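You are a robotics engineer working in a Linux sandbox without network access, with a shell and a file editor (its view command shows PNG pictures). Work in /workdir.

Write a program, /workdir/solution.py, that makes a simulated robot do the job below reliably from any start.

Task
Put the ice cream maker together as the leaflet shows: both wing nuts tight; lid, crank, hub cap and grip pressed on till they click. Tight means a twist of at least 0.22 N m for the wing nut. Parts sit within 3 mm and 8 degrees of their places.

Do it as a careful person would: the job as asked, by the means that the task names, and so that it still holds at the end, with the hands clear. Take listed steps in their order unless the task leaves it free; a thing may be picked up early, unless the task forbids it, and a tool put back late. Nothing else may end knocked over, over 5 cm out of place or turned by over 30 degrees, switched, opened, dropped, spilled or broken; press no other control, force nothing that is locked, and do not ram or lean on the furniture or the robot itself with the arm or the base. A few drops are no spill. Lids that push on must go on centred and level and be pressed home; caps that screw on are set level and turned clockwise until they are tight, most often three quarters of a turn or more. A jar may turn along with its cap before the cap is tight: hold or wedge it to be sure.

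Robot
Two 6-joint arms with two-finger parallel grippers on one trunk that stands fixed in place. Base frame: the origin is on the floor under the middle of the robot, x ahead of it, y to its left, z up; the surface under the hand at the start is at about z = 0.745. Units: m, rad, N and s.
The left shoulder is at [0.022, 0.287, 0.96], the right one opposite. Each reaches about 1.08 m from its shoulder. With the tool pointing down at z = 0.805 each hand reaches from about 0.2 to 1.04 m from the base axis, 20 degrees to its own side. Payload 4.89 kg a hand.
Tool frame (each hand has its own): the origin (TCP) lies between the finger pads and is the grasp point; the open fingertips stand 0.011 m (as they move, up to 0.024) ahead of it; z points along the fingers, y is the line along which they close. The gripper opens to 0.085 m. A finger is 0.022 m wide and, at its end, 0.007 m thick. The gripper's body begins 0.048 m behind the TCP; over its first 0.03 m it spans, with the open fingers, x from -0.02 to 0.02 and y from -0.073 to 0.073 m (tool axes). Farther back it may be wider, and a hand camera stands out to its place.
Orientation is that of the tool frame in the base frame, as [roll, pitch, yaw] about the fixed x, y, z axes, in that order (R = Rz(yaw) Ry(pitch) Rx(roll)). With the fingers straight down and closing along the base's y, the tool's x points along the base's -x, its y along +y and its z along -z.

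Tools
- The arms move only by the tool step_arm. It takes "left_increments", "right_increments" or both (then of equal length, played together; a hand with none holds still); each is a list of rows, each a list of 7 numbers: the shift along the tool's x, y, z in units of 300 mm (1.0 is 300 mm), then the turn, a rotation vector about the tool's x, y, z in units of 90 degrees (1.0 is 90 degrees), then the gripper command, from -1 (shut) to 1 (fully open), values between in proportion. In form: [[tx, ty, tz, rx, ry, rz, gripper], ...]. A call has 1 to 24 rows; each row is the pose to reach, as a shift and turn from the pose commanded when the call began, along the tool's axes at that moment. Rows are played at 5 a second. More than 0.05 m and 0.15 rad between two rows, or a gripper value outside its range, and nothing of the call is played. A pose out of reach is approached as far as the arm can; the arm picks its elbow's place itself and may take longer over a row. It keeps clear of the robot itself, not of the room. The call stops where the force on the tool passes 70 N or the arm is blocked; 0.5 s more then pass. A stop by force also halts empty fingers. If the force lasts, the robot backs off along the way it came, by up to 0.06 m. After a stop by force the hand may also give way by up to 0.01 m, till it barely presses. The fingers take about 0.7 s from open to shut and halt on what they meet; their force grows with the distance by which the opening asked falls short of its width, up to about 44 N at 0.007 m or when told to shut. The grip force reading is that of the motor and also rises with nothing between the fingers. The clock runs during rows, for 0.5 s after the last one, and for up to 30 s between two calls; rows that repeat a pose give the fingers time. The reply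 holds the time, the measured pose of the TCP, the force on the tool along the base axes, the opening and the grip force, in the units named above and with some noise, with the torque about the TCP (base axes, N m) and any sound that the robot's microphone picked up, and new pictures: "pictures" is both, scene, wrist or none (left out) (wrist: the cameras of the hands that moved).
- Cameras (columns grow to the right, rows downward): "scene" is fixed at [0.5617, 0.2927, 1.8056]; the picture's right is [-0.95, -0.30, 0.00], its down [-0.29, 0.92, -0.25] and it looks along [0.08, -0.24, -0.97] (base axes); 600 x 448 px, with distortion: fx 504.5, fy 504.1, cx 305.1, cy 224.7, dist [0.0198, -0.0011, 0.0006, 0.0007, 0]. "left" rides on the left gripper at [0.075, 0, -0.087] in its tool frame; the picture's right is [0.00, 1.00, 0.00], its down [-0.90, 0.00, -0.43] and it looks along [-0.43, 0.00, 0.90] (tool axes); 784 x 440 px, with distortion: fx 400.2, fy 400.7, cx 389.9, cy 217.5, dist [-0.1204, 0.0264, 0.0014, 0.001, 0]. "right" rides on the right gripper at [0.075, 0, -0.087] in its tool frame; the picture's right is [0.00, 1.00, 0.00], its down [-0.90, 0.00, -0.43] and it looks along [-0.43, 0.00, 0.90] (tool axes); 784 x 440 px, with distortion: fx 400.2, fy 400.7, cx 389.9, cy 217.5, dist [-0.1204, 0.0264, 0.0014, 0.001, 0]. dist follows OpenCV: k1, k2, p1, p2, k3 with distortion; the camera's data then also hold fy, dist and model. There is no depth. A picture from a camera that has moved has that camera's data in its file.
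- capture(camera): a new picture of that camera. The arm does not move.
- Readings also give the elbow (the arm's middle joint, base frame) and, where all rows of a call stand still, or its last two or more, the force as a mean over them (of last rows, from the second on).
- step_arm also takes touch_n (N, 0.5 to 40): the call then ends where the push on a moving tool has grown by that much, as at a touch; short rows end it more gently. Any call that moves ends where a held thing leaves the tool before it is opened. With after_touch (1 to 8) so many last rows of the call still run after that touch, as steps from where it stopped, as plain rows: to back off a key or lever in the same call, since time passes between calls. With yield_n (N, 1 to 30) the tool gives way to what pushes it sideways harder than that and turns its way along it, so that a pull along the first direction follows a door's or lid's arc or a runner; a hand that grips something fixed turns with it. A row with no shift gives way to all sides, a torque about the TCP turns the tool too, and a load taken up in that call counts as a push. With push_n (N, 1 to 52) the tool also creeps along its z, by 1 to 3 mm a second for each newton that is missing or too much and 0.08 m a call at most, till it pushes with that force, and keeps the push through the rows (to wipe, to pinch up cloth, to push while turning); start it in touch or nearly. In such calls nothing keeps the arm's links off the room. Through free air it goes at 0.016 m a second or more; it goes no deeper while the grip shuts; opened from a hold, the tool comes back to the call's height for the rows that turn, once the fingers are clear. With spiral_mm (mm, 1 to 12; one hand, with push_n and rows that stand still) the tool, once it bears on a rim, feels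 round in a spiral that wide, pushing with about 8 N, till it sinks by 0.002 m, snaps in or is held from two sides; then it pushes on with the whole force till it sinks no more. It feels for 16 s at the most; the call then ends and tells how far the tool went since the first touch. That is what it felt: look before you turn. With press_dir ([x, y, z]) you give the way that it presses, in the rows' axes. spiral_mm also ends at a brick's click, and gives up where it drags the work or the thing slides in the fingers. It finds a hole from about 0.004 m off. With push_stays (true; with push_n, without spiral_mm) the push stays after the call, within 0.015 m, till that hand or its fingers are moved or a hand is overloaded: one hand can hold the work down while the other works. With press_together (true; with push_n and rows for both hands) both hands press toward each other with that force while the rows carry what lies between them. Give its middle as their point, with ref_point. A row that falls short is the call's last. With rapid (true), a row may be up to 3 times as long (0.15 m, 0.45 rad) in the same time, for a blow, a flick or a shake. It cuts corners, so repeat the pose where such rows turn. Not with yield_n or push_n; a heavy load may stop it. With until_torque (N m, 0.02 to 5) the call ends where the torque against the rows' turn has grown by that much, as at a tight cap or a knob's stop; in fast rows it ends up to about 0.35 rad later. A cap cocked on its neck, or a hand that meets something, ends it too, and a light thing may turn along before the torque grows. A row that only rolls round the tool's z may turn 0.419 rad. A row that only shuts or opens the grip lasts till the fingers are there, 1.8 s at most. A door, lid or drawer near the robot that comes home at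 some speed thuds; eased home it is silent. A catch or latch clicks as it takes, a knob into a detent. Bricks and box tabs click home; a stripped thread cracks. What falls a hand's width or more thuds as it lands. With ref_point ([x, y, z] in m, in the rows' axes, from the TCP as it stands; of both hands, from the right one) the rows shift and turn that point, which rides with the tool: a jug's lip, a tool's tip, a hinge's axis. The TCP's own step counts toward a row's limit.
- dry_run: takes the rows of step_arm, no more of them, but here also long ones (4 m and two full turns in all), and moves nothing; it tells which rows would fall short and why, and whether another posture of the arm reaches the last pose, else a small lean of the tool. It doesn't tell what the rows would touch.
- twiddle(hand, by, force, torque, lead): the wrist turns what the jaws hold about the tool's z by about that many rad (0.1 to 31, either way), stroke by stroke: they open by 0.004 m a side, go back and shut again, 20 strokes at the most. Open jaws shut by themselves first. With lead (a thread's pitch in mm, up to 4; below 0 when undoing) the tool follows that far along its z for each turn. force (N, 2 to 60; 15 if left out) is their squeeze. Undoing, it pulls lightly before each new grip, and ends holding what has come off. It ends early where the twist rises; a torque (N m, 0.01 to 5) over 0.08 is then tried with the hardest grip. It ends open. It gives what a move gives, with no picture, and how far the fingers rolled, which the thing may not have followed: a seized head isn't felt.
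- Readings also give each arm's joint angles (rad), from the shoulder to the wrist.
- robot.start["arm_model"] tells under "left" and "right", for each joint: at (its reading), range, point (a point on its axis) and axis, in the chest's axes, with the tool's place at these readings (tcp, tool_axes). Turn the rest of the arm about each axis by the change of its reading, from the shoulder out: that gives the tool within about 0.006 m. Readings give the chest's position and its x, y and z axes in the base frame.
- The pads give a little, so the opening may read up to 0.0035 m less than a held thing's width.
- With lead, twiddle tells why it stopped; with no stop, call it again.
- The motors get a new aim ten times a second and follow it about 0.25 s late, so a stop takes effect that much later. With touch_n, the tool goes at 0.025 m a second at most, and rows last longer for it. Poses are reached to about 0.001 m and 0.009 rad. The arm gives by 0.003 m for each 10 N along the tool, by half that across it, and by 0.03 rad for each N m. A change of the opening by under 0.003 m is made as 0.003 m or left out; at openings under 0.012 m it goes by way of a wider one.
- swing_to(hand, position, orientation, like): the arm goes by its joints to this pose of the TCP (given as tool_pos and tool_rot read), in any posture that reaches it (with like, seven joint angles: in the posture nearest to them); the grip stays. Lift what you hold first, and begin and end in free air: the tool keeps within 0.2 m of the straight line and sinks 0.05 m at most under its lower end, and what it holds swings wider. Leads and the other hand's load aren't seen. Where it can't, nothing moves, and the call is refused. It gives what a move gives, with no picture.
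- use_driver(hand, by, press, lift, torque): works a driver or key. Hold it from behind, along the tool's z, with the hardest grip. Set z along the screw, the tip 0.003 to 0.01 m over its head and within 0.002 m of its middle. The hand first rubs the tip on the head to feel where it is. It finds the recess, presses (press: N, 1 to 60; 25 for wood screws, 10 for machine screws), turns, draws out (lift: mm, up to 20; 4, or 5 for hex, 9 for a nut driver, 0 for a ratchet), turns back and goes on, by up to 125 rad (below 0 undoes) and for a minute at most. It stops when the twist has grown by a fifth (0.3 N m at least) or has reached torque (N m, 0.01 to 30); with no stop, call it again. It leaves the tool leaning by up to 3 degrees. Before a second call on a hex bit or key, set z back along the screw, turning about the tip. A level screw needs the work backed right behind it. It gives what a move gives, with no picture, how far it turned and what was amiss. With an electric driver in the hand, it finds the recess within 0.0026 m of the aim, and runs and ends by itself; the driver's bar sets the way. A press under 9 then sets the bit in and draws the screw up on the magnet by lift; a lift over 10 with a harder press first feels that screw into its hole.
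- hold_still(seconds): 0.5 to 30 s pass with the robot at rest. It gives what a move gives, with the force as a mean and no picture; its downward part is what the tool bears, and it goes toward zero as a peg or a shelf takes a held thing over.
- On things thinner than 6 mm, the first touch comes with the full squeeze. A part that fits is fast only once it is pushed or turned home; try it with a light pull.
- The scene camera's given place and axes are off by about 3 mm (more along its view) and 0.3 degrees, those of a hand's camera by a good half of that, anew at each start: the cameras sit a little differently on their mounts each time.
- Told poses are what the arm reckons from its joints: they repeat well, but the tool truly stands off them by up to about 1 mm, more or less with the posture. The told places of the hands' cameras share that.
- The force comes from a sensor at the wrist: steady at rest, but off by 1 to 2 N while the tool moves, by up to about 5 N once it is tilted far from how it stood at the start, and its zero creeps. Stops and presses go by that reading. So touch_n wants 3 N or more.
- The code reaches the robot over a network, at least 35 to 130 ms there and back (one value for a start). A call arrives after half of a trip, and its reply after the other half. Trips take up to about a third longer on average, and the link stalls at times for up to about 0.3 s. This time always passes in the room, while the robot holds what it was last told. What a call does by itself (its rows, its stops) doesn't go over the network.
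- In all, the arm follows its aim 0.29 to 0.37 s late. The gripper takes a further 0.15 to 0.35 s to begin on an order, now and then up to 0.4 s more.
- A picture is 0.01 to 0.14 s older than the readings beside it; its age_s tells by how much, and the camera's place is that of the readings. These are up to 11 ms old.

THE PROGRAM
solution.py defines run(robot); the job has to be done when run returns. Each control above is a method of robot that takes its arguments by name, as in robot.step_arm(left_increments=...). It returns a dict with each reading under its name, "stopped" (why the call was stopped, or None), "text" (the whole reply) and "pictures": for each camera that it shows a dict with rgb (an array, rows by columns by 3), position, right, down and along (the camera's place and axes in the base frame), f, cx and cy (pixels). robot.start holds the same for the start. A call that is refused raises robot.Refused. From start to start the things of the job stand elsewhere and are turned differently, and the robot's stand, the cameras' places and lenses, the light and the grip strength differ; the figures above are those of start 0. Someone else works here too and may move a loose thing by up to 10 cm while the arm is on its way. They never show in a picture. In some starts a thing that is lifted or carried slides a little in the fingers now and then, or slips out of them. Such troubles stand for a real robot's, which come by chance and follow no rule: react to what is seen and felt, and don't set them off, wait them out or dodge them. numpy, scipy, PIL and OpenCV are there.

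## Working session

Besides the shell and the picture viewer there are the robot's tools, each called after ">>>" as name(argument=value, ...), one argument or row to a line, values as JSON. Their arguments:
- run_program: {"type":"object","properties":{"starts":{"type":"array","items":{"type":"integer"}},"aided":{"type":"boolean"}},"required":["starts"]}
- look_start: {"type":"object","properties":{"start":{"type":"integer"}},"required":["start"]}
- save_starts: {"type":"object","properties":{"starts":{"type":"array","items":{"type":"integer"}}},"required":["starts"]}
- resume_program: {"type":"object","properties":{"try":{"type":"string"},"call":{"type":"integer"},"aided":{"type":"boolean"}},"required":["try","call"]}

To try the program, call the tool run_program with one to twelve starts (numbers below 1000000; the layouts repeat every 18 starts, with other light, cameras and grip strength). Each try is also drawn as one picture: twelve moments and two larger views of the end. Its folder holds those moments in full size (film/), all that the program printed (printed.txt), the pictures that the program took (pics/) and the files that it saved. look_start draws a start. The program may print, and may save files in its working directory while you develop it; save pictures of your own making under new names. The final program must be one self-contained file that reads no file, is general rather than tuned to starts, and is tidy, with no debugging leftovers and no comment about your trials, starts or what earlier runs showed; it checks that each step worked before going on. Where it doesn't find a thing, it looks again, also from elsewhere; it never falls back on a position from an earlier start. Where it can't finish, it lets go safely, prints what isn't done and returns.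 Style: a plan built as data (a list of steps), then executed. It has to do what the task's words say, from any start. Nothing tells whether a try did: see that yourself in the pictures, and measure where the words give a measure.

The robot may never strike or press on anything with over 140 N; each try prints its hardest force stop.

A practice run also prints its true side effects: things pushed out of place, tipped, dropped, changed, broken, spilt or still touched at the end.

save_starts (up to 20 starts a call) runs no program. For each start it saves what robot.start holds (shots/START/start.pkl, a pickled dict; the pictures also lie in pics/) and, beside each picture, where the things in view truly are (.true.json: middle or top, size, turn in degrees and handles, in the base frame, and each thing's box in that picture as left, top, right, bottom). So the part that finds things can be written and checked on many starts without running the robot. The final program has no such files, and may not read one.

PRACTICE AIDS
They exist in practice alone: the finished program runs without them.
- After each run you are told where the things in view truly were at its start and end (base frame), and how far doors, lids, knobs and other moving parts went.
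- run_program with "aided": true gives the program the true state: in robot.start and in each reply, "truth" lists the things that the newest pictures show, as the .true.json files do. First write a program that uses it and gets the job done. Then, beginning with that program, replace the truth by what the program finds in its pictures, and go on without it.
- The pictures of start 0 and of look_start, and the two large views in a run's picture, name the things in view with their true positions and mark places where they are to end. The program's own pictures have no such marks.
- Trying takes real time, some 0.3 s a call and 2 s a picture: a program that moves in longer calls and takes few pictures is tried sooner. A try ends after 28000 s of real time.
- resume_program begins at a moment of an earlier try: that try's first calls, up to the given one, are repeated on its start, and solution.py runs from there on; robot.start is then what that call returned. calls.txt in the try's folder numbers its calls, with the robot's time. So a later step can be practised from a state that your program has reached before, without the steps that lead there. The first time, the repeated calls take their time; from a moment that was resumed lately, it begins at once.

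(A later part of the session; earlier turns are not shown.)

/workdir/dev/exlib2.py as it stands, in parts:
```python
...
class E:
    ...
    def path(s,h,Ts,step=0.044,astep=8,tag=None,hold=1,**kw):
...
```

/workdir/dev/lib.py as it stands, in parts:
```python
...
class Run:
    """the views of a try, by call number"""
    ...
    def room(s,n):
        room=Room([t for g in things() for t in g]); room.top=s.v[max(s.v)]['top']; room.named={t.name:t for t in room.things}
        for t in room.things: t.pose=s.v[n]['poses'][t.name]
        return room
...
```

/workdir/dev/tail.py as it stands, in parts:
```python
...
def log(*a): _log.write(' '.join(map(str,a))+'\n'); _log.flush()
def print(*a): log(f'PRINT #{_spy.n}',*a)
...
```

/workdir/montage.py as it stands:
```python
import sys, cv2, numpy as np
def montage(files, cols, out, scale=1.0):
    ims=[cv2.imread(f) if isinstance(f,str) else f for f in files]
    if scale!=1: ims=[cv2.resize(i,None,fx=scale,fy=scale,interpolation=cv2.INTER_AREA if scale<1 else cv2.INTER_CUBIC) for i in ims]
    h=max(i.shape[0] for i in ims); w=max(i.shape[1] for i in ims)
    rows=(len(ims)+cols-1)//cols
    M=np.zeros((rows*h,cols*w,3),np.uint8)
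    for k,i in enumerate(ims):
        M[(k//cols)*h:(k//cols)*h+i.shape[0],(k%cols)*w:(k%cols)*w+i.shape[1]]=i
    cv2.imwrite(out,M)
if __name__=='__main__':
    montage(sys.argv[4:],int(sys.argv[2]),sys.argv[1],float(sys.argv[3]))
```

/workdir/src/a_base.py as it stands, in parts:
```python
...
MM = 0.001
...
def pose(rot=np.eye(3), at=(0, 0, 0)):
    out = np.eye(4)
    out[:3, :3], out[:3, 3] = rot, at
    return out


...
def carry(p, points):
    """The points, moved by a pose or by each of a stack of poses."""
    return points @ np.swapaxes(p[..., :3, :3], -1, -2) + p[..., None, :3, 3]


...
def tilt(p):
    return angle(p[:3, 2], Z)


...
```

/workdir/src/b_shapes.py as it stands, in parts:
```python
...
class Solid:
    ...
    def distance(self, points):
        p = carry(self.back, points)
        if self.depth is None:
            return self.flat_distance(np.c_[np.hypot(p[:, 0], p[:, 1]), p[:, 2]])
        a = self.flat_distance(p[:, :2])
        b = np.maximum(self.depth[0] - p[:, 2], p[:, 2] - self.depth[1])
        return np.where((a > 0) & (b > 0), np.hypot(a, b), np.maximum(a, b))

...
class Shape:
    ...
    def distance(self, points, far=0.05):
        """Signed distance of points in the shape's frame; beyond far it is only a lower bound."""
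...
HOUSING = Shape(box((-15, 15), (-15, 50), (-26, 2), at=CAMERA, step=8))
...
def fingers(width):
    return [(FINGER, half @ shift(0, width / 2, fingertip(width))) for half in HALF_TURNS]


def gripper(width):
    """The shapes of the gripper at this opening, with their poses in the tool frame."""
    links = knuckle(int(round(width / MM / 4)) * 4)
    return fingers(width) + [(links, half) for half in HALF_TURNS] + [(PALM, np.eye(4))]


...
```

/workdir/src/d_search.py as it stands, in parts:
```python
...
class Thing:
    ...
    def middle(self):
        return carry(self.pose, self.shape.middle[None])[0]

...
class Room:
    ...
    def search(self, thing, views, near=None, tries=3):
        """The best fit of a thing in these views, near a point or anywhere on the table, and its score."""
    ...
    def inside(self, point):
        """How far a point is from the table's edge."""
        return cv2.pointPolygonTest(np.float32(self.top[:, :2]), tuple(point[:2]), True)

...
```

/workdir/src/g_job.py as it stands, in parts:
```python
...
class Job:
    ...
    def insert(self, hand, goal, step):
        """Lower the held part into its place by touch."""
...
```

```bash
cd /workdir; sed -n '/STEP first wing/,$p' runs/021_start85/log.txt | cut -c1-215 | sed 's/the push on the tool grew.*//' | head -70
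```

```text
STEP first wing nut t=387.9 #223
 polish #230 first wing nut share=0.50 [46.9 52.3 49.7] seen=[100. 100. 100.] c=[ 561.3 -213.7  753.5] yaw=52 tilt=88.9 ERR=[ 0.3 -0.7 -0.5] true yaw=-128.0 tilt=90
 take #230 right first wing nut (0, 0, 14) open=59 cost=21.5 lean 50->39 tilt 89->0 [850. -75. 745.]
   #231 t=402.8 r n=1 p=[ 539.8 -123.7  818.6] F=[-0.1, -0.3, -0.2] Mz=0.0 w=59.2   
   #234 t=408.7 r n=10 p=[ 545.7 -201.9  771.3] F=[-0.2, -0.6, -0.2] Mz=0.04 w=59.2 {'touch_n': 5}  
   #235 t=410.1 r n=4 p=[ 548.5 -203.7  768.6] F=[-1.0, -1.2, 0.7] Mz=0.11 w=59.2 {'touch_n': 5} the force on the tool changed by as muc 
PRINT #235 first wing nut: the fingers met something on their way to the first wing nut
   #237 t=413.1 r n=1 p=[ 527.5 -187.2  791.4] F=[0.2, -0.9, -0.8] Mz=0.03 w=85.2   
STEP first wing nut t=415.2 #238
 polish #244 first wing nut share=0.51 [49.7 50.7 51.6] seen=[100. 100. 100.] c=[ 561.3 -213.6  753.3] yaw=52 tilt=88.7 ERR=[ 0.3 -0.6 -0.7] true yaw=-128.0 tilt=90
 take #244 right first wing nut (0, 0, 14) open=59 cost=21.9 lean 50->39 tilt 89->0 [850. -75. 745.]
   #245 t=425.7 r n=1 p=[ 610.9 -296.1  817.8] F=[-0.4, 1.1, -0.3] Mz=-0.01 w=59.2   
   #248 t=432.2 r n=10 p=[ 546.1 -201.1  771.4] F=[-0.3, -0.9, -0.1] Mz=0.06 w=59.2 {'touch_n': 5}  
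   #249 t=433.6 r n=4 p=[ 548.6 -203.3  768.3] F=[-1.3, -1.5, 0.4] Mz=0.06 w=59.2 {'touch_n': 5} the force on the tool changed by as muc 
PRINT #249 first wing nut: the fingers met something on their way to the first wing nut
   #251 t=436.7 r n=1 p=[ 527.8 -186.9  790.4] F=[0.5, -0.9, -0.4] Mz=0.01 w=85.2   
STEP first wing nut t=438.8 #252
 polish #258 first wing nut share=0.50 [49.1 49.4 50.7] seen=[100. 100. 100.] c=[ 561.3 -213.6  753.4] yaw=52 tilt=88.6 ERR=[ 0.3 -0.6 -0.6] true yaw=-128.0 tilt=90
 drag #258 first wing nut [ 561.3 -213.6  753.4]
   #259 t=449.4 r n=1 p=[ 610.5 -295.8  818. ] F=[0.0, 0.0, -0.4] Mz=-0.01 w=0.0   
   #261 t=453.2 r n=5 p=[ 560.6 -214.   792.5] F=[-0.1, -0.1, -0.1] Mz=0.0 w=0.0 {'touch_n': 4}  
   #262 t=455.4 r n=9 p=[ 561.  -213.8  785.3] F=[0.1, 0.2, 0.0] Mz=0.0 w=0.0 {'touch_n': 3} the force on the tool changed by as muc 
   #263 t=459.3 r n=16 p=[ 549.5 -214.   785.1] F=[1.8, 0.3, 2.9] Mz=0.01 w=0.0 {'push_n': 4}  
   #265 t=462.8 r n=1 p=[ 549.  -214.   818.8] F=[0.1, 0.2, -0.5] Mz=-0.02 w=84.8   
 dragged #265 first wing nut [ 549.3 -213.6  753.4]
 polish #271 first wing nut share=0.48 [45.7 49.5 48.6] seen=[100. 100. 100.] c=[ 550.5 -214.2  753.4] yaw=52 tilt=89.3 ERR=[ 0.5 -0.2 -0.6] true yaw=-128.0 tilt=90
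 take #271 right first wing nut (0, 0, 14) open=67 cost=18.1 lean 40->49 tilt 89->0 [850. -75. 745.]
   #272 t=470.9 r n=1 p=[ 599.7 -296.1  817.8] F=[0.0, 0.2, -0.2] Mz=0.0 w=66.8   
   #275 t=477.2 r n=10 p=[ 538.4 -204.5  773.9] F=[-0.5, -0.8, -0.2] Mz=0.06 w=66.8 {'touch_n': 5}  
   #276 t=478.7 r n=4 p=[ 542.4 -207.3  767.4] F=[-0.2, -1.0, 0.0] Mz=0.05 w=66.8 {'touch_n': 5}  
   #277 t=480.4 r n=5 p=[ 542.3 -207.4  764.8] F=[0.2, -1.0, 1.0] Mz=0.06 w=66.8 {'touch_n': 3}  
   #278 t=482.6 r n=1 p=[ 541.7 -206.5  768.6] F=[-1.7, 0.5, 10.6] Mz=-0.02 w=42.4   
 took #278 share=0.57 [57.3] seen=[100.] w=42.4
   #279 t=483.6 r n=5 p=[ 542.4 -207.3  785.9] F=[0.3, -1.1, -0.5] Mz=0.03 w=17.6  the held thing left the tool; the comma 
PRINT #279 first wing nut: the first wing nut slipped out of the fingers
   #281 t=487.1 r n=1 p=[ 524.8 -193.6  812.5] F=[-0.3, -1.1, -0.3] Mz=0.06 w=85.2   
STEP first wing nut t=489.2 #282
survey #308 t=518.6 tub:1 crank:1 cap:2 grip:2 nut:1 nut:2 tub=[712.4 -11.7 825.6] yaw=175 true=[175.0] boards=[[72.0, -29.0], [69.0, 28.0]]
 polish #314 first wing nut share=0.57 [59.4 58.  54.4] seen=[100. 100. 100.] c=[ 558.1 -213.   752.4] yaw=40 tilt=128.9 ERR=[ 0.1  0.  -0.6] true yaw=-140.0 tilt=128
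 take #314 right first wing nut (0, 0, 14) open=67 cost=34.1 lean 50->54 tilt 129->25 [850.  -79.2 748.8]
   #315 t=544.2 r n=1 p=[ 536.7 -121.   818.8] F=[0.4, -0.3, -0.2] Mz=0.0 w=67.2   
   #318 t=550.3 r n=10 p=[ 545.5 -198.7  774.8] F=[-0.4, -0.7, 0.0] Mz=0.04 w=67.2 {'touch_n': 5}  
   #319 t=551.5 r n=4 p=[ 546.4 -199.9  773. ] F=[-0.9, -1.0, -0.1] Mz=0.07 w=67.2 {'touch_n': 5} the force on the tool changed by as muc 
PRINT #319 first wing nut: the fingers met something on their way to the first wing nut
   #321 t=554.3 r n=1 p=[ 528.6 -179.4  795.4] F=[0.2, -1.1, -0.8] Mz=0.03 w=85.2   
STEP first wing nut t=556.4 #322
 polish #328 first wing nut share=0.54 [50.8 53.4 58.5] seen=[100. 100. 100.] c=[ 558.1 -213.   752.4] yaw=40 tilt=129.0 ERR=[ 0.1 -0.  -0.6] true yaw=-140.0 tilt=128
 take #328 right first wing nut (0, 0, 14) open=67 cost=34.3 lean 50->54 tilt 129->25 [850.  -79.2 748.8]
   #329 t=566.7 r n=1 p=[ 607.5 -294.6  818.4] F=[0.1, 0.7, -0.7] Mz=-0.01 w=67.2   
   #332 t=573.4 r n=10 p=[ 546.  -198.   774.3] F=[-0.6, -0.5, 0.3] Mz=0.05 w=67.2 {'touch_n': 5}  
   #333 t=574.9 r n=4 p=[ 547.6 -201.4  771.8] F=[-1.1, -1.6, -0.3] Mz=0.04 w=67.2 {'touch_n': 5} the force on the tool changed by as muc 
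PRINT #333 first wing nut: the fingers met something on their way to the first wing nut
   #335 t=577.9 r n=1 p=[ 530.7 -180.9  794.5] F=[0.1, -1.3, -0.6] Mz=0.04 w=85.2   
PRINT #337 Not done: first wing nut, second wing nut, crank, hub cap, grip
END t 583.0 real 914
```

```bash
cd /workdir; grep -n "^HOUSING\|^PALM\|^FINGER" -A2 src/b_shapes.py; grep -n "^def fingertip" -A14 src/b_shapes.py; for s in 78 86; do grep -E "^ (take|polish|took).*nut|STEP.*nut" runs/021_start$s/log.txt | cut -c1-190; done; cat > /tmp/q.py <<'E'
import sys; sys.path.insert(0,'/workdir/dev')
from lib import *
R=Run(21,85)
for n,p,w in ((233,(548.5,-203.7,768.6),59),(247,(548.6,-203.3,768.3),59),(274,(542.3,-207.4,764.8),67),(317,(546.4,-199.9,773.),67),(331,(547.6,-201.4,771.8),67)):
    T=pose(R.v[n]['tool'][:3,:3],np.array(p)*MM); room=R.room(n)
    out=[]
    for s,a in gripper(w*MM)+[(HOUSING,np.eye(4))]:
        P=carry(T@a,s.skin); d=room.distance(P); out.append(round(d.min()*1000,1))
    print(n,T[2,:3].round(2),out,carry(T,HOUSING.middle[None]).round(3),room.inside(carry(T,HOUSING.middle[None])[0]))
E
python /tmp/q.py
```

```text
225:FINGER = Shape(
226-    Solid(PAD, depth=(-7.3, 0), at=UPRIGHT, step=3),
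227-    Solid([(7.3, -6.5), (11.5, -6.5), (13, -11), (13, -42), (7.3, -42)], depth=(-7.5, 7.5), at=turn(Z, 90) @ UPRIGHT, step=4))
228:PALM = Shape(
229-    Solid([(-20, -48), (20, -48), (40, -75), (40, -105), (-40, -105), (-40, -75)], depth=(-20, 20), at=SIDEWAYS, step=8),
230-    rod(38, (-200, -90), step=14),
--
232:HOUSING = Shape(box((-15, 15), (-15, 50), (-26, 2), at=CAMERA, step=8))
233-
234-
217:def fingertip(width):
218-    """How far the fingertips stand ahead of the TCP at this opening."""
219-    return np.sqrt(0.0575 ** 2 - (width / 2 - 0.0057) ** 2) - 0.033
220-
221-
222-CAMERA = pose(np.array([Y, unit([-0.9022, 0, -0.4315]), unit([-0.4315, 0, 0.9022])]).T, (0.075, 0, -0.087))
223-PAD = [(-11, -37.5), (11, -37.5), (11, -4.5), (10.4, -2.2), (8.8, -0.6), (6.5, 0),
224-       (-6.5, 0), (-8.8, -0.6), (-10.4, -2.2), (-11, -4.5)]
225-FINGER = Shape(
226-    Solid(PAD, depth=(-7.3, 0), at=UPRIGHT, step=3),
227-    Solid([(7.3, -6.5), (11.5, -6.5), (13, -11), (13, -42), (7.3, -42)], depth=(-7.5, 7.5), at=turn(Z, 90) @ UPRIGHT, step=4))
228-PALM = Shape(
229-    Solid([(-20, -48), (20, -48), (40, -75), (40, -105), (-40, -105), (-40, -75)], depth=(-20, 20), at=SIDEWAYS, step=8),
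230-    rod(38, (-200, -90), step=14),
231-    box((-56, -36), (-15, 15), (-120, -83), step=10))
STEP first wing nut t=425.9 #219
 polish #226 first wing nut share=0.56 [51.8 60.2 55.8] seen=[100. 100. 100.] c=[ 689.2 -246.5  763.8] yaw=-115 tilt=0.0 ERR=[ 0.2  0.5 -1.2] true yaw=65.0 tilt=0
 take #232 right first wing nut (0, 0, 16) open=28 cost=0.2 lean 0->0 tilt 0->0 [ 665.6 -113.3  896.4]
STEP second wing nut t=709.9 #340
 polish #346 second wing nut share=0.56 [52.  70.3 44.7] seen=[100. 100. 100.] c=[ 792.  -123.3  752.6] yaw=11 tilt=129.2 ERR=[-0.   0.7 -0.4] true yaw=-169.0 tilt=128
 take #346 left second wing nut (0, 0, 14) open=67 cost=35.2 lean 10->29 tilt 129->90 [805.  -66.4 754. ]
 polish #371 second wing nut share=0.49 [51.8 45.  49.9] seen=[100. 100. 100.] c=[803.  -76.  753.3] yaw=151 tilt=90.3 ERR=[ 0.   0.  -0.7] true yaw=-29.0 tilt=90
 take #371 right second wing nut (0, 0, 14) open=67 cost=15.4 lean 40->50 tilt 90->0 [800. -75. 745.]
 polish #393 second wing nut share=0.49 [51.1 44.7 50.3] seen=[100. 100. 100.] c=[799.1 -71.6 754.9] yaw=-3 tilt=0.0 ERR=[ 0.1  0.4 -0.1] true yaw=178.0 tilt=0
 take #399 right second wing nut (0, 0, 16) open=28 cost=1.3 lean 0->0 tilt 0->0 [641.3  69.4 896.5]
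STEP first wing nut t=377.7 #213
 polish #220 first wing nut share=0.54 [51.9 53.6 57.3] seen=[100. 100. 100.] c=[ 629.2 -241.1  765.8] yaw=159 tilt=0.0 ERR=[ 0.2 -0.1  0.8] true yaw=-21.0 tilt=0
 take #226 right first wing nut (0, 0, 16) open=28 cost=0.0 lean 0->0 tilt 0->0 [ 645.3 -108.5  897.2]
STEP second wing nut t=629.6 #336
 polish #342 second wing nut share=0.55 [49.2 56.6 58.1] seen=[100. 100. 100.] c=[ 509.  -159.8  752.9] yaw=78 tilt=128.1 ERR=[ 0.   0.2 -0.1] true yaw=78.0 tilt=128
 take #342 right second wing nut (0, 0, 14) open=67 cost=26.6 lean 50->53 tilt 128->25 [ 777.1 -103.6  748.8]
 polish #363 second wing nut share=0.57 [53.6 58.3 57.8] seen=[100. 100. 100.] c=[ 781.9 -106.8  755.4] yaw=-144 tilt=0.0 ERR=[-0.1 -0.8  0.4] true yaw=36.0 tilt=0
 take #369 right second wing nut (0, 0, 16) open=28 cost=0.0 lean 0->0 tilt 0->0 [653.6  77.  897.2]
233 [-0.77  0.   -0.64] [np.float64(1.2), np.float64(4.5), np.float64(21.4), np.float64(21.1), np.float64(39.0), np.float64(6.8)] [[ 0.452 -0.129  0.787]] -0.07489981440599253
247 [-0.77  0.   -0.64] [np.float64(1.0), np.float64(4.2), np.float64(21.2), np.float64(20.9), np.float64(38.8), np.float64(6.8)] [[ 0.453 -0.128  0.787]] -0.07417186204953372
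274 [-0.64 -0.01 -0.76] [np.float64(1.1), np.float64(1.5), np.float64(23.2), np.float64(23.7), np.float64(43.5), np.float64(23.5)] [[ 0.45  -0.135  0.804]] -0.07691955864901887
317 [-0.76  0.01 -0.65] [np.float64(3.9), np.float64(10.0), np.float64(26.9), np.float64(26.8), np.float64(43.6), np.float64(11.8)] [[ 0.468 -0.106  0.792]] -0.05834430809976726
331 [-0.77  0.   -0.64] [np.float64(2.6), np.float64(9.0), np.float64(25.0), np.float64(25.7), np.float64(42.3), np.float64(10.3)] [[ 0.469 -0.108  0.79 ]] -0.057818697815645845
```

```bash
cd /workdir; sed -n '/take #371/,/gauge/p' runs/021_start78/log.txt | cut -c1-150;  sed -n '/take #342/,/gauge/p' runs/021_start86/log.txt | cut -c1-150; cat > /tmp/q.py <<'E'
import sys,re; sys.path.insert(0,'/workdir/dev')
from lib import *
for st in (72,74,75,78,85,86):
    R=Run(21,st); L=open(R.dir+'/log.txt').read().split('\n')
    for i,l in enumerate(L):
        if l.startswith(' took'):
            rows=[x for x in L[i-3:i] if x.startswith('   #')]
            for x in rows[-2:]:
                m=re.search(r'#(\d+).*p=\[(.*?)\] F=\[(.*?)\].* w=([\d.]+)',x); n=int(m[1]); p=np.array(m[2].split(),float); F=eval('['+m[3]+']'); w=float(m[4])
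                k=max(q for q in R.v if q<=n); T=pose(R.v[k]['tool'][:3,:3],p*MM)
                z=min(carry(T@a,s.skin)[:,2].min() for s,a in fingers(w*MM)); z2=min(carry(T@a,np.array([[11,0,0],[-11,0,0],[11,7.3,0],[-11,7.3,0]])*MM)[:,2].min() for s,a in fingers(w*MM))
                if z<0.7475 or 0.7525<z<0.7575: print(st,n,f'lean {180-tilt(T):.0f} w={w} low={z*1000:.1f} sharp={z2*1000:.1f} Fz={F[2]}')
E
python /tmp/q.py
```

```text
 take #371 right second wing nut (0, 0, 14) open=67 cost=15.4 lean 40->50 tilt 90->0 [800. -75. 745.]
   #372 t=787.6 r n=1 p=[896.2 -66.8 820.5] F=[0.1, 0.1, 1.1] Mz=-0.01 w=66.7   
   #375 t=795.6 r n=10 p=[795.5 -89.7 774. ] F=[-0.2, 0.1, 0.5] Mz=-0.02 w=66.7 {'touch_n': 5}  
   #376 t=797.3 r n=4 p=[797.4 -85.5 767.8] F=[0.2, 0.1, 0.4] Mz=0.01 w=66.7 {'touch_n': 5}  
   #377 t=799.7 r n=5 p=[797.6 -85.6 765.3] F=[0.3, 0.1, 1.0] Mz=0.0 w=66.7 {'touch_n': 3} the force on the tool changed by as muc 
   #378 t=802.0 r n=1 p=[797.5 -85.6 769.1] F=[-1.9, -0.2, 8.2] Mz=-0.03 w=42.2   
 took #378 share=0.53 [53.3] seen=[100.] w=42.2
 gauge #382 share=0.17 [17.3] seen=[100.] shift [-0.8  0.1  0.6] turn [-0. -0.  0.]  c=[799.8 -75.5 780. ] yaw=-0 tilt=0.2 ERR=[ 0.8 -3.5  0. ] true y
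 take #342 right second wing nut (0, 0, 14) open=67 cost=26.6 lean 50->53 tilt 128->25 [ 777.1 -103.6  748.8]
   #343 t=639.3 r n=1 p=[ 569.  -230.8  819.6] F=[-1.0, 0.1, 0.2] Mz=-0.02 w=67.2   
   #346 t=645.3 r n=10 p=[ 490.8 -155.4  773.6] F=[-0.3, -0.8, 0.9] Mz=0.11 w=67.2 {'touch_n': 5}  
   #347 t=646.8 r n=4 p=[ 496.9 -157.5  767.6] F=[-0.9, 0.2, 1.3] Mz=0.01 w=67.2 {'touch_n': 5}  
   #348 t=648.9 r n=1 p=[ 496.7 -157.6  768. ] F=[-0.2, -0.5, 1.0] Mz=0.08 w=43.2   
 took #348 share=0.47 [47.3] seen=[100.] w=43.2
 gauge #352 share=0.46 [46.5] seen=[98.8] shift [ 1.6  0.  -1. ] turn [ 0.  0. -0.]  c=[ 775.4 -101.5  782.2] yaw=30 tilt=25.0 ERR=[ 0.4 -0.5  0.2] tr
72 157 lean 16 w=58.4 low=754.8 sharp=754.8 Fz=0.5
72 158 lean 16 w=34.0 low=754.3 sharp=754.3 Fz=0.3
72 583 lean 50 w=26.4 low=756.8 sharp=754.9 Fz=1.6
74 246 lean 10 w=4.1 low=757.3 sharp=756.6 Fz=-0.2
74 265 lean 40 w=53.1 low=754.7 sharp=752.8 Fz=-0.3
74 266 lean 40 w=43.2 low=753.6 sharp=751.7 Fz=0.1
74 287 lean 20 w=43.2 low=754.1 sharp=752.8 Fz=-0.4
74 308 lean 20 w=43.2 low=753.9 sharp=752.6 Fz=-0.1
74 331 lean 20 w=43.2 low=753.2 sharp=751.9 Fz=0.0
74 352 lean 20 w=43.2 low=753.8 sharp=752.5 Fz=0.1
74 373 lean 20 w=43.2 low=753.4 sharp=752.1 Fz=0.1
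74 394 lean 20 w=43.2 low=754.7 sharp=753.4 Fz=2.9
74 415 lean 20 w=43.2 low=754.3 sharp=753.0 Fz=0.7
74 591 lean 10 w=4.1 low=757.1 sharp=756.4 Fz=-0.5
74 630 lean 40 w=53.1 low=756.0 sharp=754.2 Fz=-0.3
74 631 lean 40 w=43.2 low=754.8 sharp=752.9 Fz=0.1
74 652 lean 20 w=43.2 low=754.3 sharp=753.0 Fz=-0.8
74 673 lean 20 w=43.2 low=754.5 sharp=753.2 Fz=-0.4
74 696 lean 20 w=43.2 low=753.9 sharp=752.6 Fz=-0.8
74 717 lean 20 w=43.2 low=754.0 sharp=752.7 Fz=-1.2
74 738 lean 20 w=43.2 low=754.5 sharp=753.2 Fz=-0.9
74 759 lean 20 w=43.2 low=754.0 sharp=752.7 Fz=-0.6
74 780 lean 20 w=43.2 low=754.7 sharp=753.4 Fz=-0.7
74 803 lean 20 w=43.2 low=753.4 sharp=752.1 Fz=-0.9
74 824 lean 20 w=43.2 low=754.7 sharp=753.4 Fz=0.9
74 845 lean 20 w=43.2 low=754.2 sharp=752.9 Fz=-0.9
74 866 lean 20 w=43.2 low=754.5 sharp=753.2 Fz=-0.7
74 887 lean 20 w=43.2 low=754.1 sharp=752.8 Fz=-0.8
74 910 lean 20 w=43.2 low=754.2 sharp=752.9 Fz=-0.5
74 931 lean 20 w=43.2 low=753.6 sharp=752.3 Fz=-0.7
74 952 lean 20 w=43.2 low=754.3 sharp=753.0 Fz=1.4
74 973 lean 20 w=43.2 low=754.3 sharp=753.0 Fz=-1.3
74 994 lean 20 w=43.2 low=754.2 sharp=752.9 Fz=-0.8
74 1017 lean 20 w=43.2 low=753.9 sharp=752.6 Fz=-0.2
74 1038 lean 20 w=43.2 low=754.5 sharp=753.1 Fz=0.3
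74 1059 lean 20 w=43.2 low=754.0 sharp=752.7 Fz=0.0
74 1080 lean 20 w=43.2 low=754.3 sharp=753.0 Fz=0.0
74 1101 lean 20 w=43.2 low=753.8 sharp=752.5 Fz=0.3
75 159 lean 22 w=58.0 low=753.6 sharp=753.1 Fz=1.0
75 160 lean 22 w=34.1 low=754.4 sharp=753.9 Fz=0.7
78 354 lean 10 w=43.2 low=746.7 sharp=745.9 Fz=0.7
78 377 lean 40 w=66.7 low=746.6 sharp=744.7 Fz=1.0
78 378 lean 40 w=42.2 low=746.6 sharp=744.7 Fz=8.2
78 562 lean 0 w=21.5 low=757.1 sharp=757.1 Fz=1.5
85 162 lean 1 w=58.4 low=753.2 sharp=753.2 Fz=0.1
85 277 lean 40 w=66.8 low=746.1 sharp=744.2 Fz=1.0
85 278 lean 40 w=42.4 low=746.1 sharp=744.3 Fz=10.6
86 152 lean 16 w=58.3 low=754.2 sharp=753.8 Fz=-0.3
86 153 lean 16 w=34.0 low=753.5 sharp=753.1 Fz=0.1
86 348 lean 50 w=43.2 low=746.9 sharp=745.0 Fz=1.0
86 508 lean 3 w=50.0 low=752.7 sharp=752.6 Fz=0.4
```

```bash
cd /workdir && wc -l src/*.py && ls dev runs | head -100 && cat dev/build.sh
```

```text
   108 src/a_base.py
   262 src/b_shapes.py
   260 src/c_vision.py
   316 src/d_search.py
   350 src/e_arm.py
   179 src/f_grasp.py
   591 src/g_job.py
  2066 total
dev:
a1.py
build.sh
c1.py
c2.py
c3.py
cal2.py
collect.py
collect2.py
e1.py
e2.py
e3.py
e4.py
e5.py
e6.py
e7.py
exlib.py
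exlib2.py
fake.py
g1.py
g2.py
g3.py
lab.py
lf.py
lib.py
m1.py
m2.py
meas.py
p1.py
p2.py
p3.py
p4.py
par.sh
s1.py
s2.py
sheet.py
show.py
t1.py
t2.py
t3.py
t4.py
t5.py
tail.py
tune.py
x_screw.py
x_servo.py
x_strip.py

runs:
002_start16
004_start15
005_start2
006_start10
007_start10
008_start5
009_start5
010_start5
011_start24
011_start25
011_start26
011_start27
012_start18
012_start19
012_start20
012_start21
012_start22
012_start23
012_start24
012_start25
012_start26
012_start27
012_start28
012_start29
013_start30
013_start31
013_start32
013_start33
013_start34
013_start35
014_start36
014_start37
014_start38
014_start39
014_start40
014_start41
014_start42
014_start43
014_start44
015_start45
015_start46
015_start47
015_start48
015_start49
015_start50
015_start51
015_start52
015_start53
016_start55
016_start59
016_start64
#!/bin/bash
cd /workdir; cat src/[a-z]_*.py "$@" > solution.py; python -c "import ast;ast.parse(open('solution.py').read())" && wc -l solution.py
```

```bash
cd /workdir && cat src/a_base.py src/b_shapes.py
```

```text
"""Put the ice cream maker together as its leaflet shows.

The hand cameras find every part by fitting its shape to the edges in several
pictures. A part that lies wrongly is stood up first. Then it is picked up,
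measured again in the fingers, put in its place by sight and touch, and
checked. The job is the list PLAN near the end of this file.
"""
import contextlib
import copy
import functools
import itertools
from dataclasses import dataclass, replace

import cv2
import numpy as np
from scipy.spatial import ConvexHull
from scipy.spatial.transform import Rotation

# ---------------------------------------------------------------- geometry

MM = 0.001
X, Y, Z = np.eye(3)


def unit(v):
    v = np.asarray(v, float)
    return v / np.maximum(np.linalg.norm(v, axis=-1, keepdims=True), 1e-12)


def norm(v):
    return np.linalg.norm(v, axis=-1)


def pose(rot=np.eye(3), at=(0, 0, 0)):
    out = np.eye(4)
    out[:3, :3], out[:3, 3] = rot, at
    return out


def shift(*xyz):
    return pose(at=np.ravel(xyz))


def turn(axis, degrees):
    return pose(Rotation.from_rotvec(unit(axis) * np.radians(degrees)).as_matrix())


def inv(p):
    return pose(p[:3, :3].T, -p[:3, :3].T @ p[:3, 3])


def rigid(p):
    """The pose, rid of rounding errors."""
    left, _, right = np.linalg.svd(p[:3, :3])
    return pose(left @ right, p[:3, 3])


def carry(p, points):
    """The points, moved by a pose or by each of a stack of poses."""
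    return points @ np.swapaxes(p[..., :3, :3], -1, -2) + p[..., None, :3, 3]


def rotvec(p):
    return Rotation.from_matrix(p[..., :3, :3]).as_rotvec()


def angle(a, b):
    return np.degrees(np.arccos(np.clip(unit(a) @ unit(b), -1, 1)))


def tilt(p):
    return angle(p[:3, 2], Z)


def heading(v):
    return np.degrees(np.arctan2(v[1], v[0]))


def level(p):
    """The pose, stood exactly upright."""
    return shift(p[:3, 3]) @ turn(Z, heading(p[:3, 0]))


def swing(a, b):
    """The shortest turn that takes direction a to direction b."""
    axis = np.cross(a, b)
    if norm(axis) < 1e-9:
        axis = np.cross(a, X if abs(unit(a)[0]) < 0.9 else Y)
    return turn(axis, angle(a, b))


def about(point, p):
    """The turn p, made about a point."""
    return shift(point) @ p @ shift(-np.asarray(point))


def blend(a, b, shares):
    """Poses on the straight way from a to b."""
    shares = np.atleast_1d(shares)[:, None]
    out = np.tile(np.eye(4), (len(shares), 1, 1))
    out[:, :3, :3] = a[:3, :3] @ Rotation.from_rotvec(shares * rotvec(inv(a) @ b)).as_matrix()
    out[:, :3, 3] = a[:3, 3] + shares * (b[:3, 3] - a[:3, 3])
    return out


def gap(a, b):
    """Distance and angle in degrees between two poses."""
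    return norm(a[:3, 3] - b[:3, 3]), np.degrees(norm(rotvec(inv(a) @ b)))


# ---------------------------------------------------------------- shapes

def corners_of(points):
    return points[ConvexHull(points).vertices]


class Solid:
    """An outline in mm, spun about z or, if depth is given, drawn along z.

    Further outlines are holes. step is the spacing of the points on it.
    """

    def __init__(self, *outlines, depth=None, at=np.eye(4), step=1.5):
        self.loops = []
        for k, outline in enumerate(outlines):
            loop = np.array(outline, float) * MM
            area = cv2.contourArea(np.float32(loop / MM), oriented=True)
            self.loops.append(loop if (area > 0) == (k == 0) else loop[::-1])
        self.depth = None if depth is None else np.array(depth) * MM
        self.at, self.back, self.step = at, inv(at), step * MM
        loops = self.loops if depth else [self.loops[0], self.loops[0] * (-1, 1)]
        self.cell = max(0.15 * MM, np.ptp(loops[0], axis=0).max() / 600)
        self.corner = np.vstack(loops).min(0) - 20 * MM
        size = (np.ptp(np.vstack(loops), axis=0) + 40 * MM) / self.cell
        full = np.zeros(size.astype(int)[::-1], np.uint8)
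        for k, loop in enumerate(loops):
            corners = np.int32(np.round((loop - self.corner) / self.cell * 16))
            cv2.fillPoly(full, [corners], int(k == 0 or not depth), shift=4)
        self.table = self.cell * (cv2.distanceTransform(1 - full, cv2.DIST_L2, 5)
                                  - cv2.distanceTransform(full, cv2.DIST_L2, 5) + full)

    def flat_distance(self, flat):
        cells = (flat - self.corner) / self.cell
        near = np.clip(cells, 0, np.array(self.table.shape[::-1]) - 1)
        index = (near + 0.5).astype(int)
        return self.table[index[:, 1], index[:, 0]] + norm(cells - near) * self.cell

    def distance(self, points):
        p = carry(self.back, points)
        if self.depth is None:
            return self.flat_distance(np.c_[np.hypot(p[:, 0], p[:, 1]), p[:, 2]])
        a = self.flat_distance(p[:, :2])
        b = np.maximum(self.depth[0] - p[:, 2], p[:, 2] - self.depth[1])
        return np.where((a > 0) & (b > 0), np.hypot(a, b), np.maximum(a, b))

    def sweep(self, flat, stations, vector=False):
        """Points or vectors of the outline, taken to these angles or depths."""
        if self.depth is None:
            return np.c_[flat[0] * np.cos(stations), flat[0] * np.sin(stations), flat[1] + 0 * stations]
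        return np.c_[np.tile(flat, (len(stations), 1)), stations * (not vector)]

    def stations(self, flat, least=1):
        """Even stations along the sweep, and the length between two."""
        low, high = (0, 2 * np.pi) if self.depth is None else self.depth
        length = (high - low) * (flat[0] if self.depth is None else 1)
        count = max(least, int(np.ceil(length / self.step)))
        return low + (high - low) * (np.arange(count) + 0.5) / count, length / count

    def sides(self):
        """Each side of the outline: start, run, normal, the normal before it, points on it."""
        for loop in self.loops:
            runs = np.roll(loop, -1, 0) - loop
            normals = unit(runs[:, ::-1] * (1, -1))
            for start, run, normal, before in zip(loop, runs, normals, np.roll(normals, 1, 0)):
                count = int(np.ceil(norm(run) / self.step))
                yield start, run / count, normal, before, start + run * (np.arange(count)[:, None] + 0.5) / count

    def edges(self):
        """Pieces of edge: place, run, the normals at both sides, whether sharp, whether convex."""
        pieces = []

        def add(place, run, one, other, sharp, convex):
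            pieces.append(np.stack(np.broadcast_arrays(place, run, one, other, [sharp, convex, 0]), 1))

        for start, run, normal, before, points in self.sides():
            if self.depth is not None or start[0] > 0:
                where, length = self.stations(start, 1 if self.depth is not None else 16)
                way = Z if self.depth is not None else self.sweep((1, 0), where + np.pi / 2)
                add(self.sweep(start, where), way * length, self.sweep(before, where, True),
                    self.sweep(normal, where, True), normal @ before < 0.75, before @ run < 0)
            for point in points:
                if self.depth is not None:
                    add(self.sweep(point, self.depth), np.r_[run, 0], np.r_[normal, 0], [-Z, Z], True, True)
                elif point[0] > 0 and normal[0] > 0.1:
                    where = np.linspace(0, 2 * np.pi, 36, endpoint=False)
                    add(self.sweep(point, where), self.sweep(run, where), self.sweep(normal, where - np.pi / 36),
                        self.sweep(normal, where + np.pi / 36), False, True)
        out = np.concatenate(pieces)
        out[:, :4] = out[:, :4] @ self.at[:3, :3].T
        out[:, 0] += self.at[:3, 3]
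        return out

    def hull(self):
        return corners_of(self.skin)

    def skin(self):
        """Points all over the surface."""
        out = []
        for start, _, _, _, points in self.sides():
            for point in [start, *points]:
                where = self.stations(point)[0]
                out.append(self.sweep(point, where if self.depth is None else np.r_[where[1:-1], self.depth]))
        if self.depth is not None:
            low, high = self.loops[0].min(0), self.loops[0].max(0)
            grid = np.mgrid[low[0]:high[0]:2 * self.step, low[1]:high[1]:2 * self.step].reshape(2, -1).T
            out += [self.sweep(point, self.depth) for point in grid[self.flat_distance(grid) < -self.step]]
        return carry(self.at, np.vstack(out))


class Shape:
    """Several solids as one thing."""

    def __init__(self, *solids):
        self.solids = solids
        self.skin = np.vstack([solid.skin for solid in solids])
        self.low, self.high = self.skin.min(0), self.skin.max(0)
        self.middle = (self.low + self.high) / 2
        self.radius = norm(self.skin - self.middle).max()

    def edges(self):
        out = []
        for solid in self.solids:
            edges = solid.edges()
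            for other in self.solids:
                if other is not solid:
                    edges = edges[other.distance(edges[:, 0]) > 0.3 * MM]
            out.append(edges)
        return np.concatenate(out)

    def hull(self):
        return corners_of(self.skin)

    @functools.lru_cache(maxsize=None)
    def outposts(self, count):
        """A few points of the hull, as far from each other as can be."""
        chosen = [self.hull[np.argmax(norm(self.hull - self.middle))]]
        while len(chosen) < count:
            chosen.append(self.hull[np.argmax(norm(self.hull[:, None] - chosen).min(1))])
        return np.array(chosen)

    def distance(self, points, far=0.05):
        """Signed distance of points in the shape's frame; beyond far it is only a lower bound."""
        out = norm(np.maximum(np.maximum(self.low - points, points - self.high), 0))
        near = out <= far
        if near.any():
            out[near] = np.min([solid.distance(points[near]) for solid in self.solids], 0)
        return out


def circle(radius, x=0, count=24):
    around = np.linspace(0, 2 * np.pi, count, endpoint=False)
    return np.c_[x + radius * np.cos(around), radius * np.sin(around)]


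def oblong(x, y):
    return [(x[0], y[0]), (x[1], y[0]), (x[1], y[1]), (x[0], y[1])]


def box(x, y, z, **more):
    return Solid(oblong(x, y), depth=z, **more)


def rod(radius, z, x=0, y=0, **more):
    return Solid(oblong((0, radius), z), at=shift(x * MM, y * MM, 0), **more)


HALF_TURNS = [np.eye(4), turn(Z, 180)]
UPRIGHT = turn(X, 90)  # stands an outline up in the x-z plane
SIDEWAYS = turn(Z, 90) @ UPRIGHT  # stands it up in the y-z plane
STUD_X, PIN_X = 94, 66

EARS = [box((76.5, 107.5), (-15.5, 15.5), (130, 140), at=half, step=2) for half in HALF_TURNS]
BOLTS = [Solid([(0, 140), (3.8, 140), (3.8, 162), (3, 163), (0, 163)], at=half @ shift(STUD_X * MM, 0, 0))
         for half in HALF_TURNS]
TUB = Shape(
    Solid([(0, 0), (70, 0), (80, 125), (70.8, 125), (61.5, 16), (0, 16)], step=5),
    Solid([(38.8, 16), (46.5, 16), (46.5, 31.5), (42.8, 31.5), (38.8, 26.5)], step=5),
    *[box((79, 86), (-14, 14), (103, 130), at=half, step=4) for half in HALF_TURNS], *EARS, *BOLTS)
CAN = Shape(Solid([(0, 0), (38, 0), (38, 105), (36, 105), (36, 4), (0, 4)], step=3))
DASHER = Shape(
    Solid([(0, 7), (5, 7), (5, 170.8), (3.8, 172), (0, 172)], step=2),
    Solid(oblong((28, 33.7), (0, 5)), step=3),
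    *[box((-29.5, 29.5), (-3, 3), (z - 3, z + 3), step=3) for z in (4, 44, 83.5)],
    *[box((-7, 7), (-1, 1), (5, 86), at=half @ shift(26 * MM, 0, 0) @ turn(Z, 35), step=3) for half in HALF_TURNS])
LID = Shape(Solid([(39, 0), (41.7, 0), (41.7, 11.2), (14, 11.2), (14, 24), (5.75, 24), (5.75, 8), (39, 8)], step=2))
BRIDGE = Shape(Solid(oblong((-108, 108), (-17, 17)), circle(9.5), circle(4.8, -STUD_X, 16), circle(4.8, STUD_X, 16),
                     depth=(0, 12), step=3))
BUSHING = Shape(Solid([(5.4, 0), (7.8, 0), (9, 1.5), (9, 12), (15, 12), (15, 21), (5.4, 21)]))
NUT = Shape(
    Solid([(4.5, 0), (9, 0), (8.5, 10.7), (4.5, 10.7)]),
    *[Solid([(6, 1), (14.5, 3.5), (21.5, 12.5), (20, 18.5), (16, 19.8), (12, 18.5), (6, 10.7)], depth=(-2, 2),
            at=half @ UPRIGHT) for half in HALF_TURNS])
CRANK = Shape(
    Solid(oblong((5.5, 13), (0, 21.6))),
    box((9, PIN_X), (-7.8, 7.8), (14, 21.6), step=2),
    rod(11, (14, 21.6), PIN_X),
    Solid([(0, 21.6), (3.5, 21.6), (3.5, 45), (2.6, 46), (0, 46)], at=shift(PIN_X * MM, 0, 0)))
CAP = Shape(Solid([(6.2, 0), (10.6, 0), (11, 1), (11, 10), (10, 12.7), (7.5, 16), (4, 17.6), (0, 18), (0, 10), (5.3, 10)]))
GRIP = Shape(Solid([(5, 0), (9, 0), (12.5, 28.5), (13.2, 40.5), (11.4, 46.2), (5.5, 50), (0, 50), (0, 26), (5, 26)]))
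STUDS, FORE_STUD, HIND_STUD = Shape(*EARS, *BOLTS), Shape(BOLTS[0]), Shape(BOLTS[1])
SHAFT = Shape(Solid([(0, 100), (5, 100), (5, 170.8), (3.8, 172), (0, 172)]))
PIN = Shape(*CRANK.solids[2:])
PLATE = box((-135, 135), (-140, 140), (0, 10), step=8)
PEG_BOARD = Shape(PLATE, rod(4.2, (10, 23), 60, -60))
RAIL_BOARD = Shape(
    PLATE, rod(4.2, (10, 28), -85, -80), rod(3.5, (10, 24), 70, -80),
    *[box((x - 4, x + 4), (75, 125), (10, 18), step=3) for x in (-50, 50)])
LEAFLET = Shape(Solid([(-95, 0), (100, 0), (97, 265)], depth=(-210, 210), at=SIDEWAYS, step=10))


def fingertip(width):
    """How far the fingertips stand ahead of the TCP at this opening."""
    return np.sqrt(0.0575 ** 2 - (width / 2 - 0.0057) ** 2) - 0.033


CAMERA = pose(np.array([Y, unit([-0.9022, 0, -0.4315]), unit([-0.4315, 0, 0.9022])]).T, (0.075, 0, -0.087))
PAD = [(-11, -37.5), (11, -37.5), (11, -4.5), (10.4, -2.2), (8.8, -0.6), (6.5, 0),
       (-6.5, 0), (-8.8, -0.6), (-10.4, -2.2), (-11, -4.5)]
FINGER = Shape(
    Solid(PAD, depth=(-7.3, 0), at=UPRIGHT, step=3),
    Solid([(7.3, -6.5), (11.5, -6.5), (13, -11), (13, -42), (7.3, -42)], depth=(-7.5, 7.5), at=turn(Z, 90) @ UPRIGHT, step=4))
PALM = Shape(
    Solid([(-20, -48), (20, -48), (40, -75), (40, -105), (-40, -105), (-40, -75)], depth=(-20, 20), at=SIDEWAYS, step=8),
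    rod(38, (-200, -90), step=14),
    box((-56, -36), (-15, 15), (-120, -83), step=10))
HOUSING = Shape(box((-15, 15), (-15, 50), (-26, 2), at=CAMERA, step=8))


@functools.lru_cache(maxsize=None)
def knuckle(width_mm):
    inner, tip = width_mm / 2, fingertip(width_mm * MM) / MM
    outline = [(inner, tip - 38), (inner + 13, tip - 37), (inner + 30, tip - 44), (max(inner + 30, 67), -72),
               (40, -100), (10, -70)]
    return Shape(Solid(outline, depth=(-18, 18), at=SIDEWAYS, step=7))


def fingers(width):
    return [(FINGER, half @ shift(0, width / 2, fingertip(width))) for half in HALF_TURNS]


def gripper(width):
    """The shapes of the gripper at this opening, with their poses in the tool frame."""
    links = knuckle(int(round(width / MM / 4)) * 4)
    return fingers(width) + [(links, half) for half in HALF_TURNS] + [(PALM, np.eye(4))]


def distance_to(bodies, points, far=0.05):
    """Distance of points from the nearest of these posed shapes."""
    flat = points.reshape(-1, 3)
    out = np.full(len(flat), np.inf)
    low, high = flat.min(0), flat.max(0)
    for shape, at in bodies:
        middle = carry(at, shape.middle[None])[0]
        apart = norm(middle - np.clip(middle, low, high)) - shape.radius
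        out = np.minimum(out, apart if apart > far else shape.distance(carry(inv(at), flat), far))
    return out.reshape(points.shape[:-1])
```

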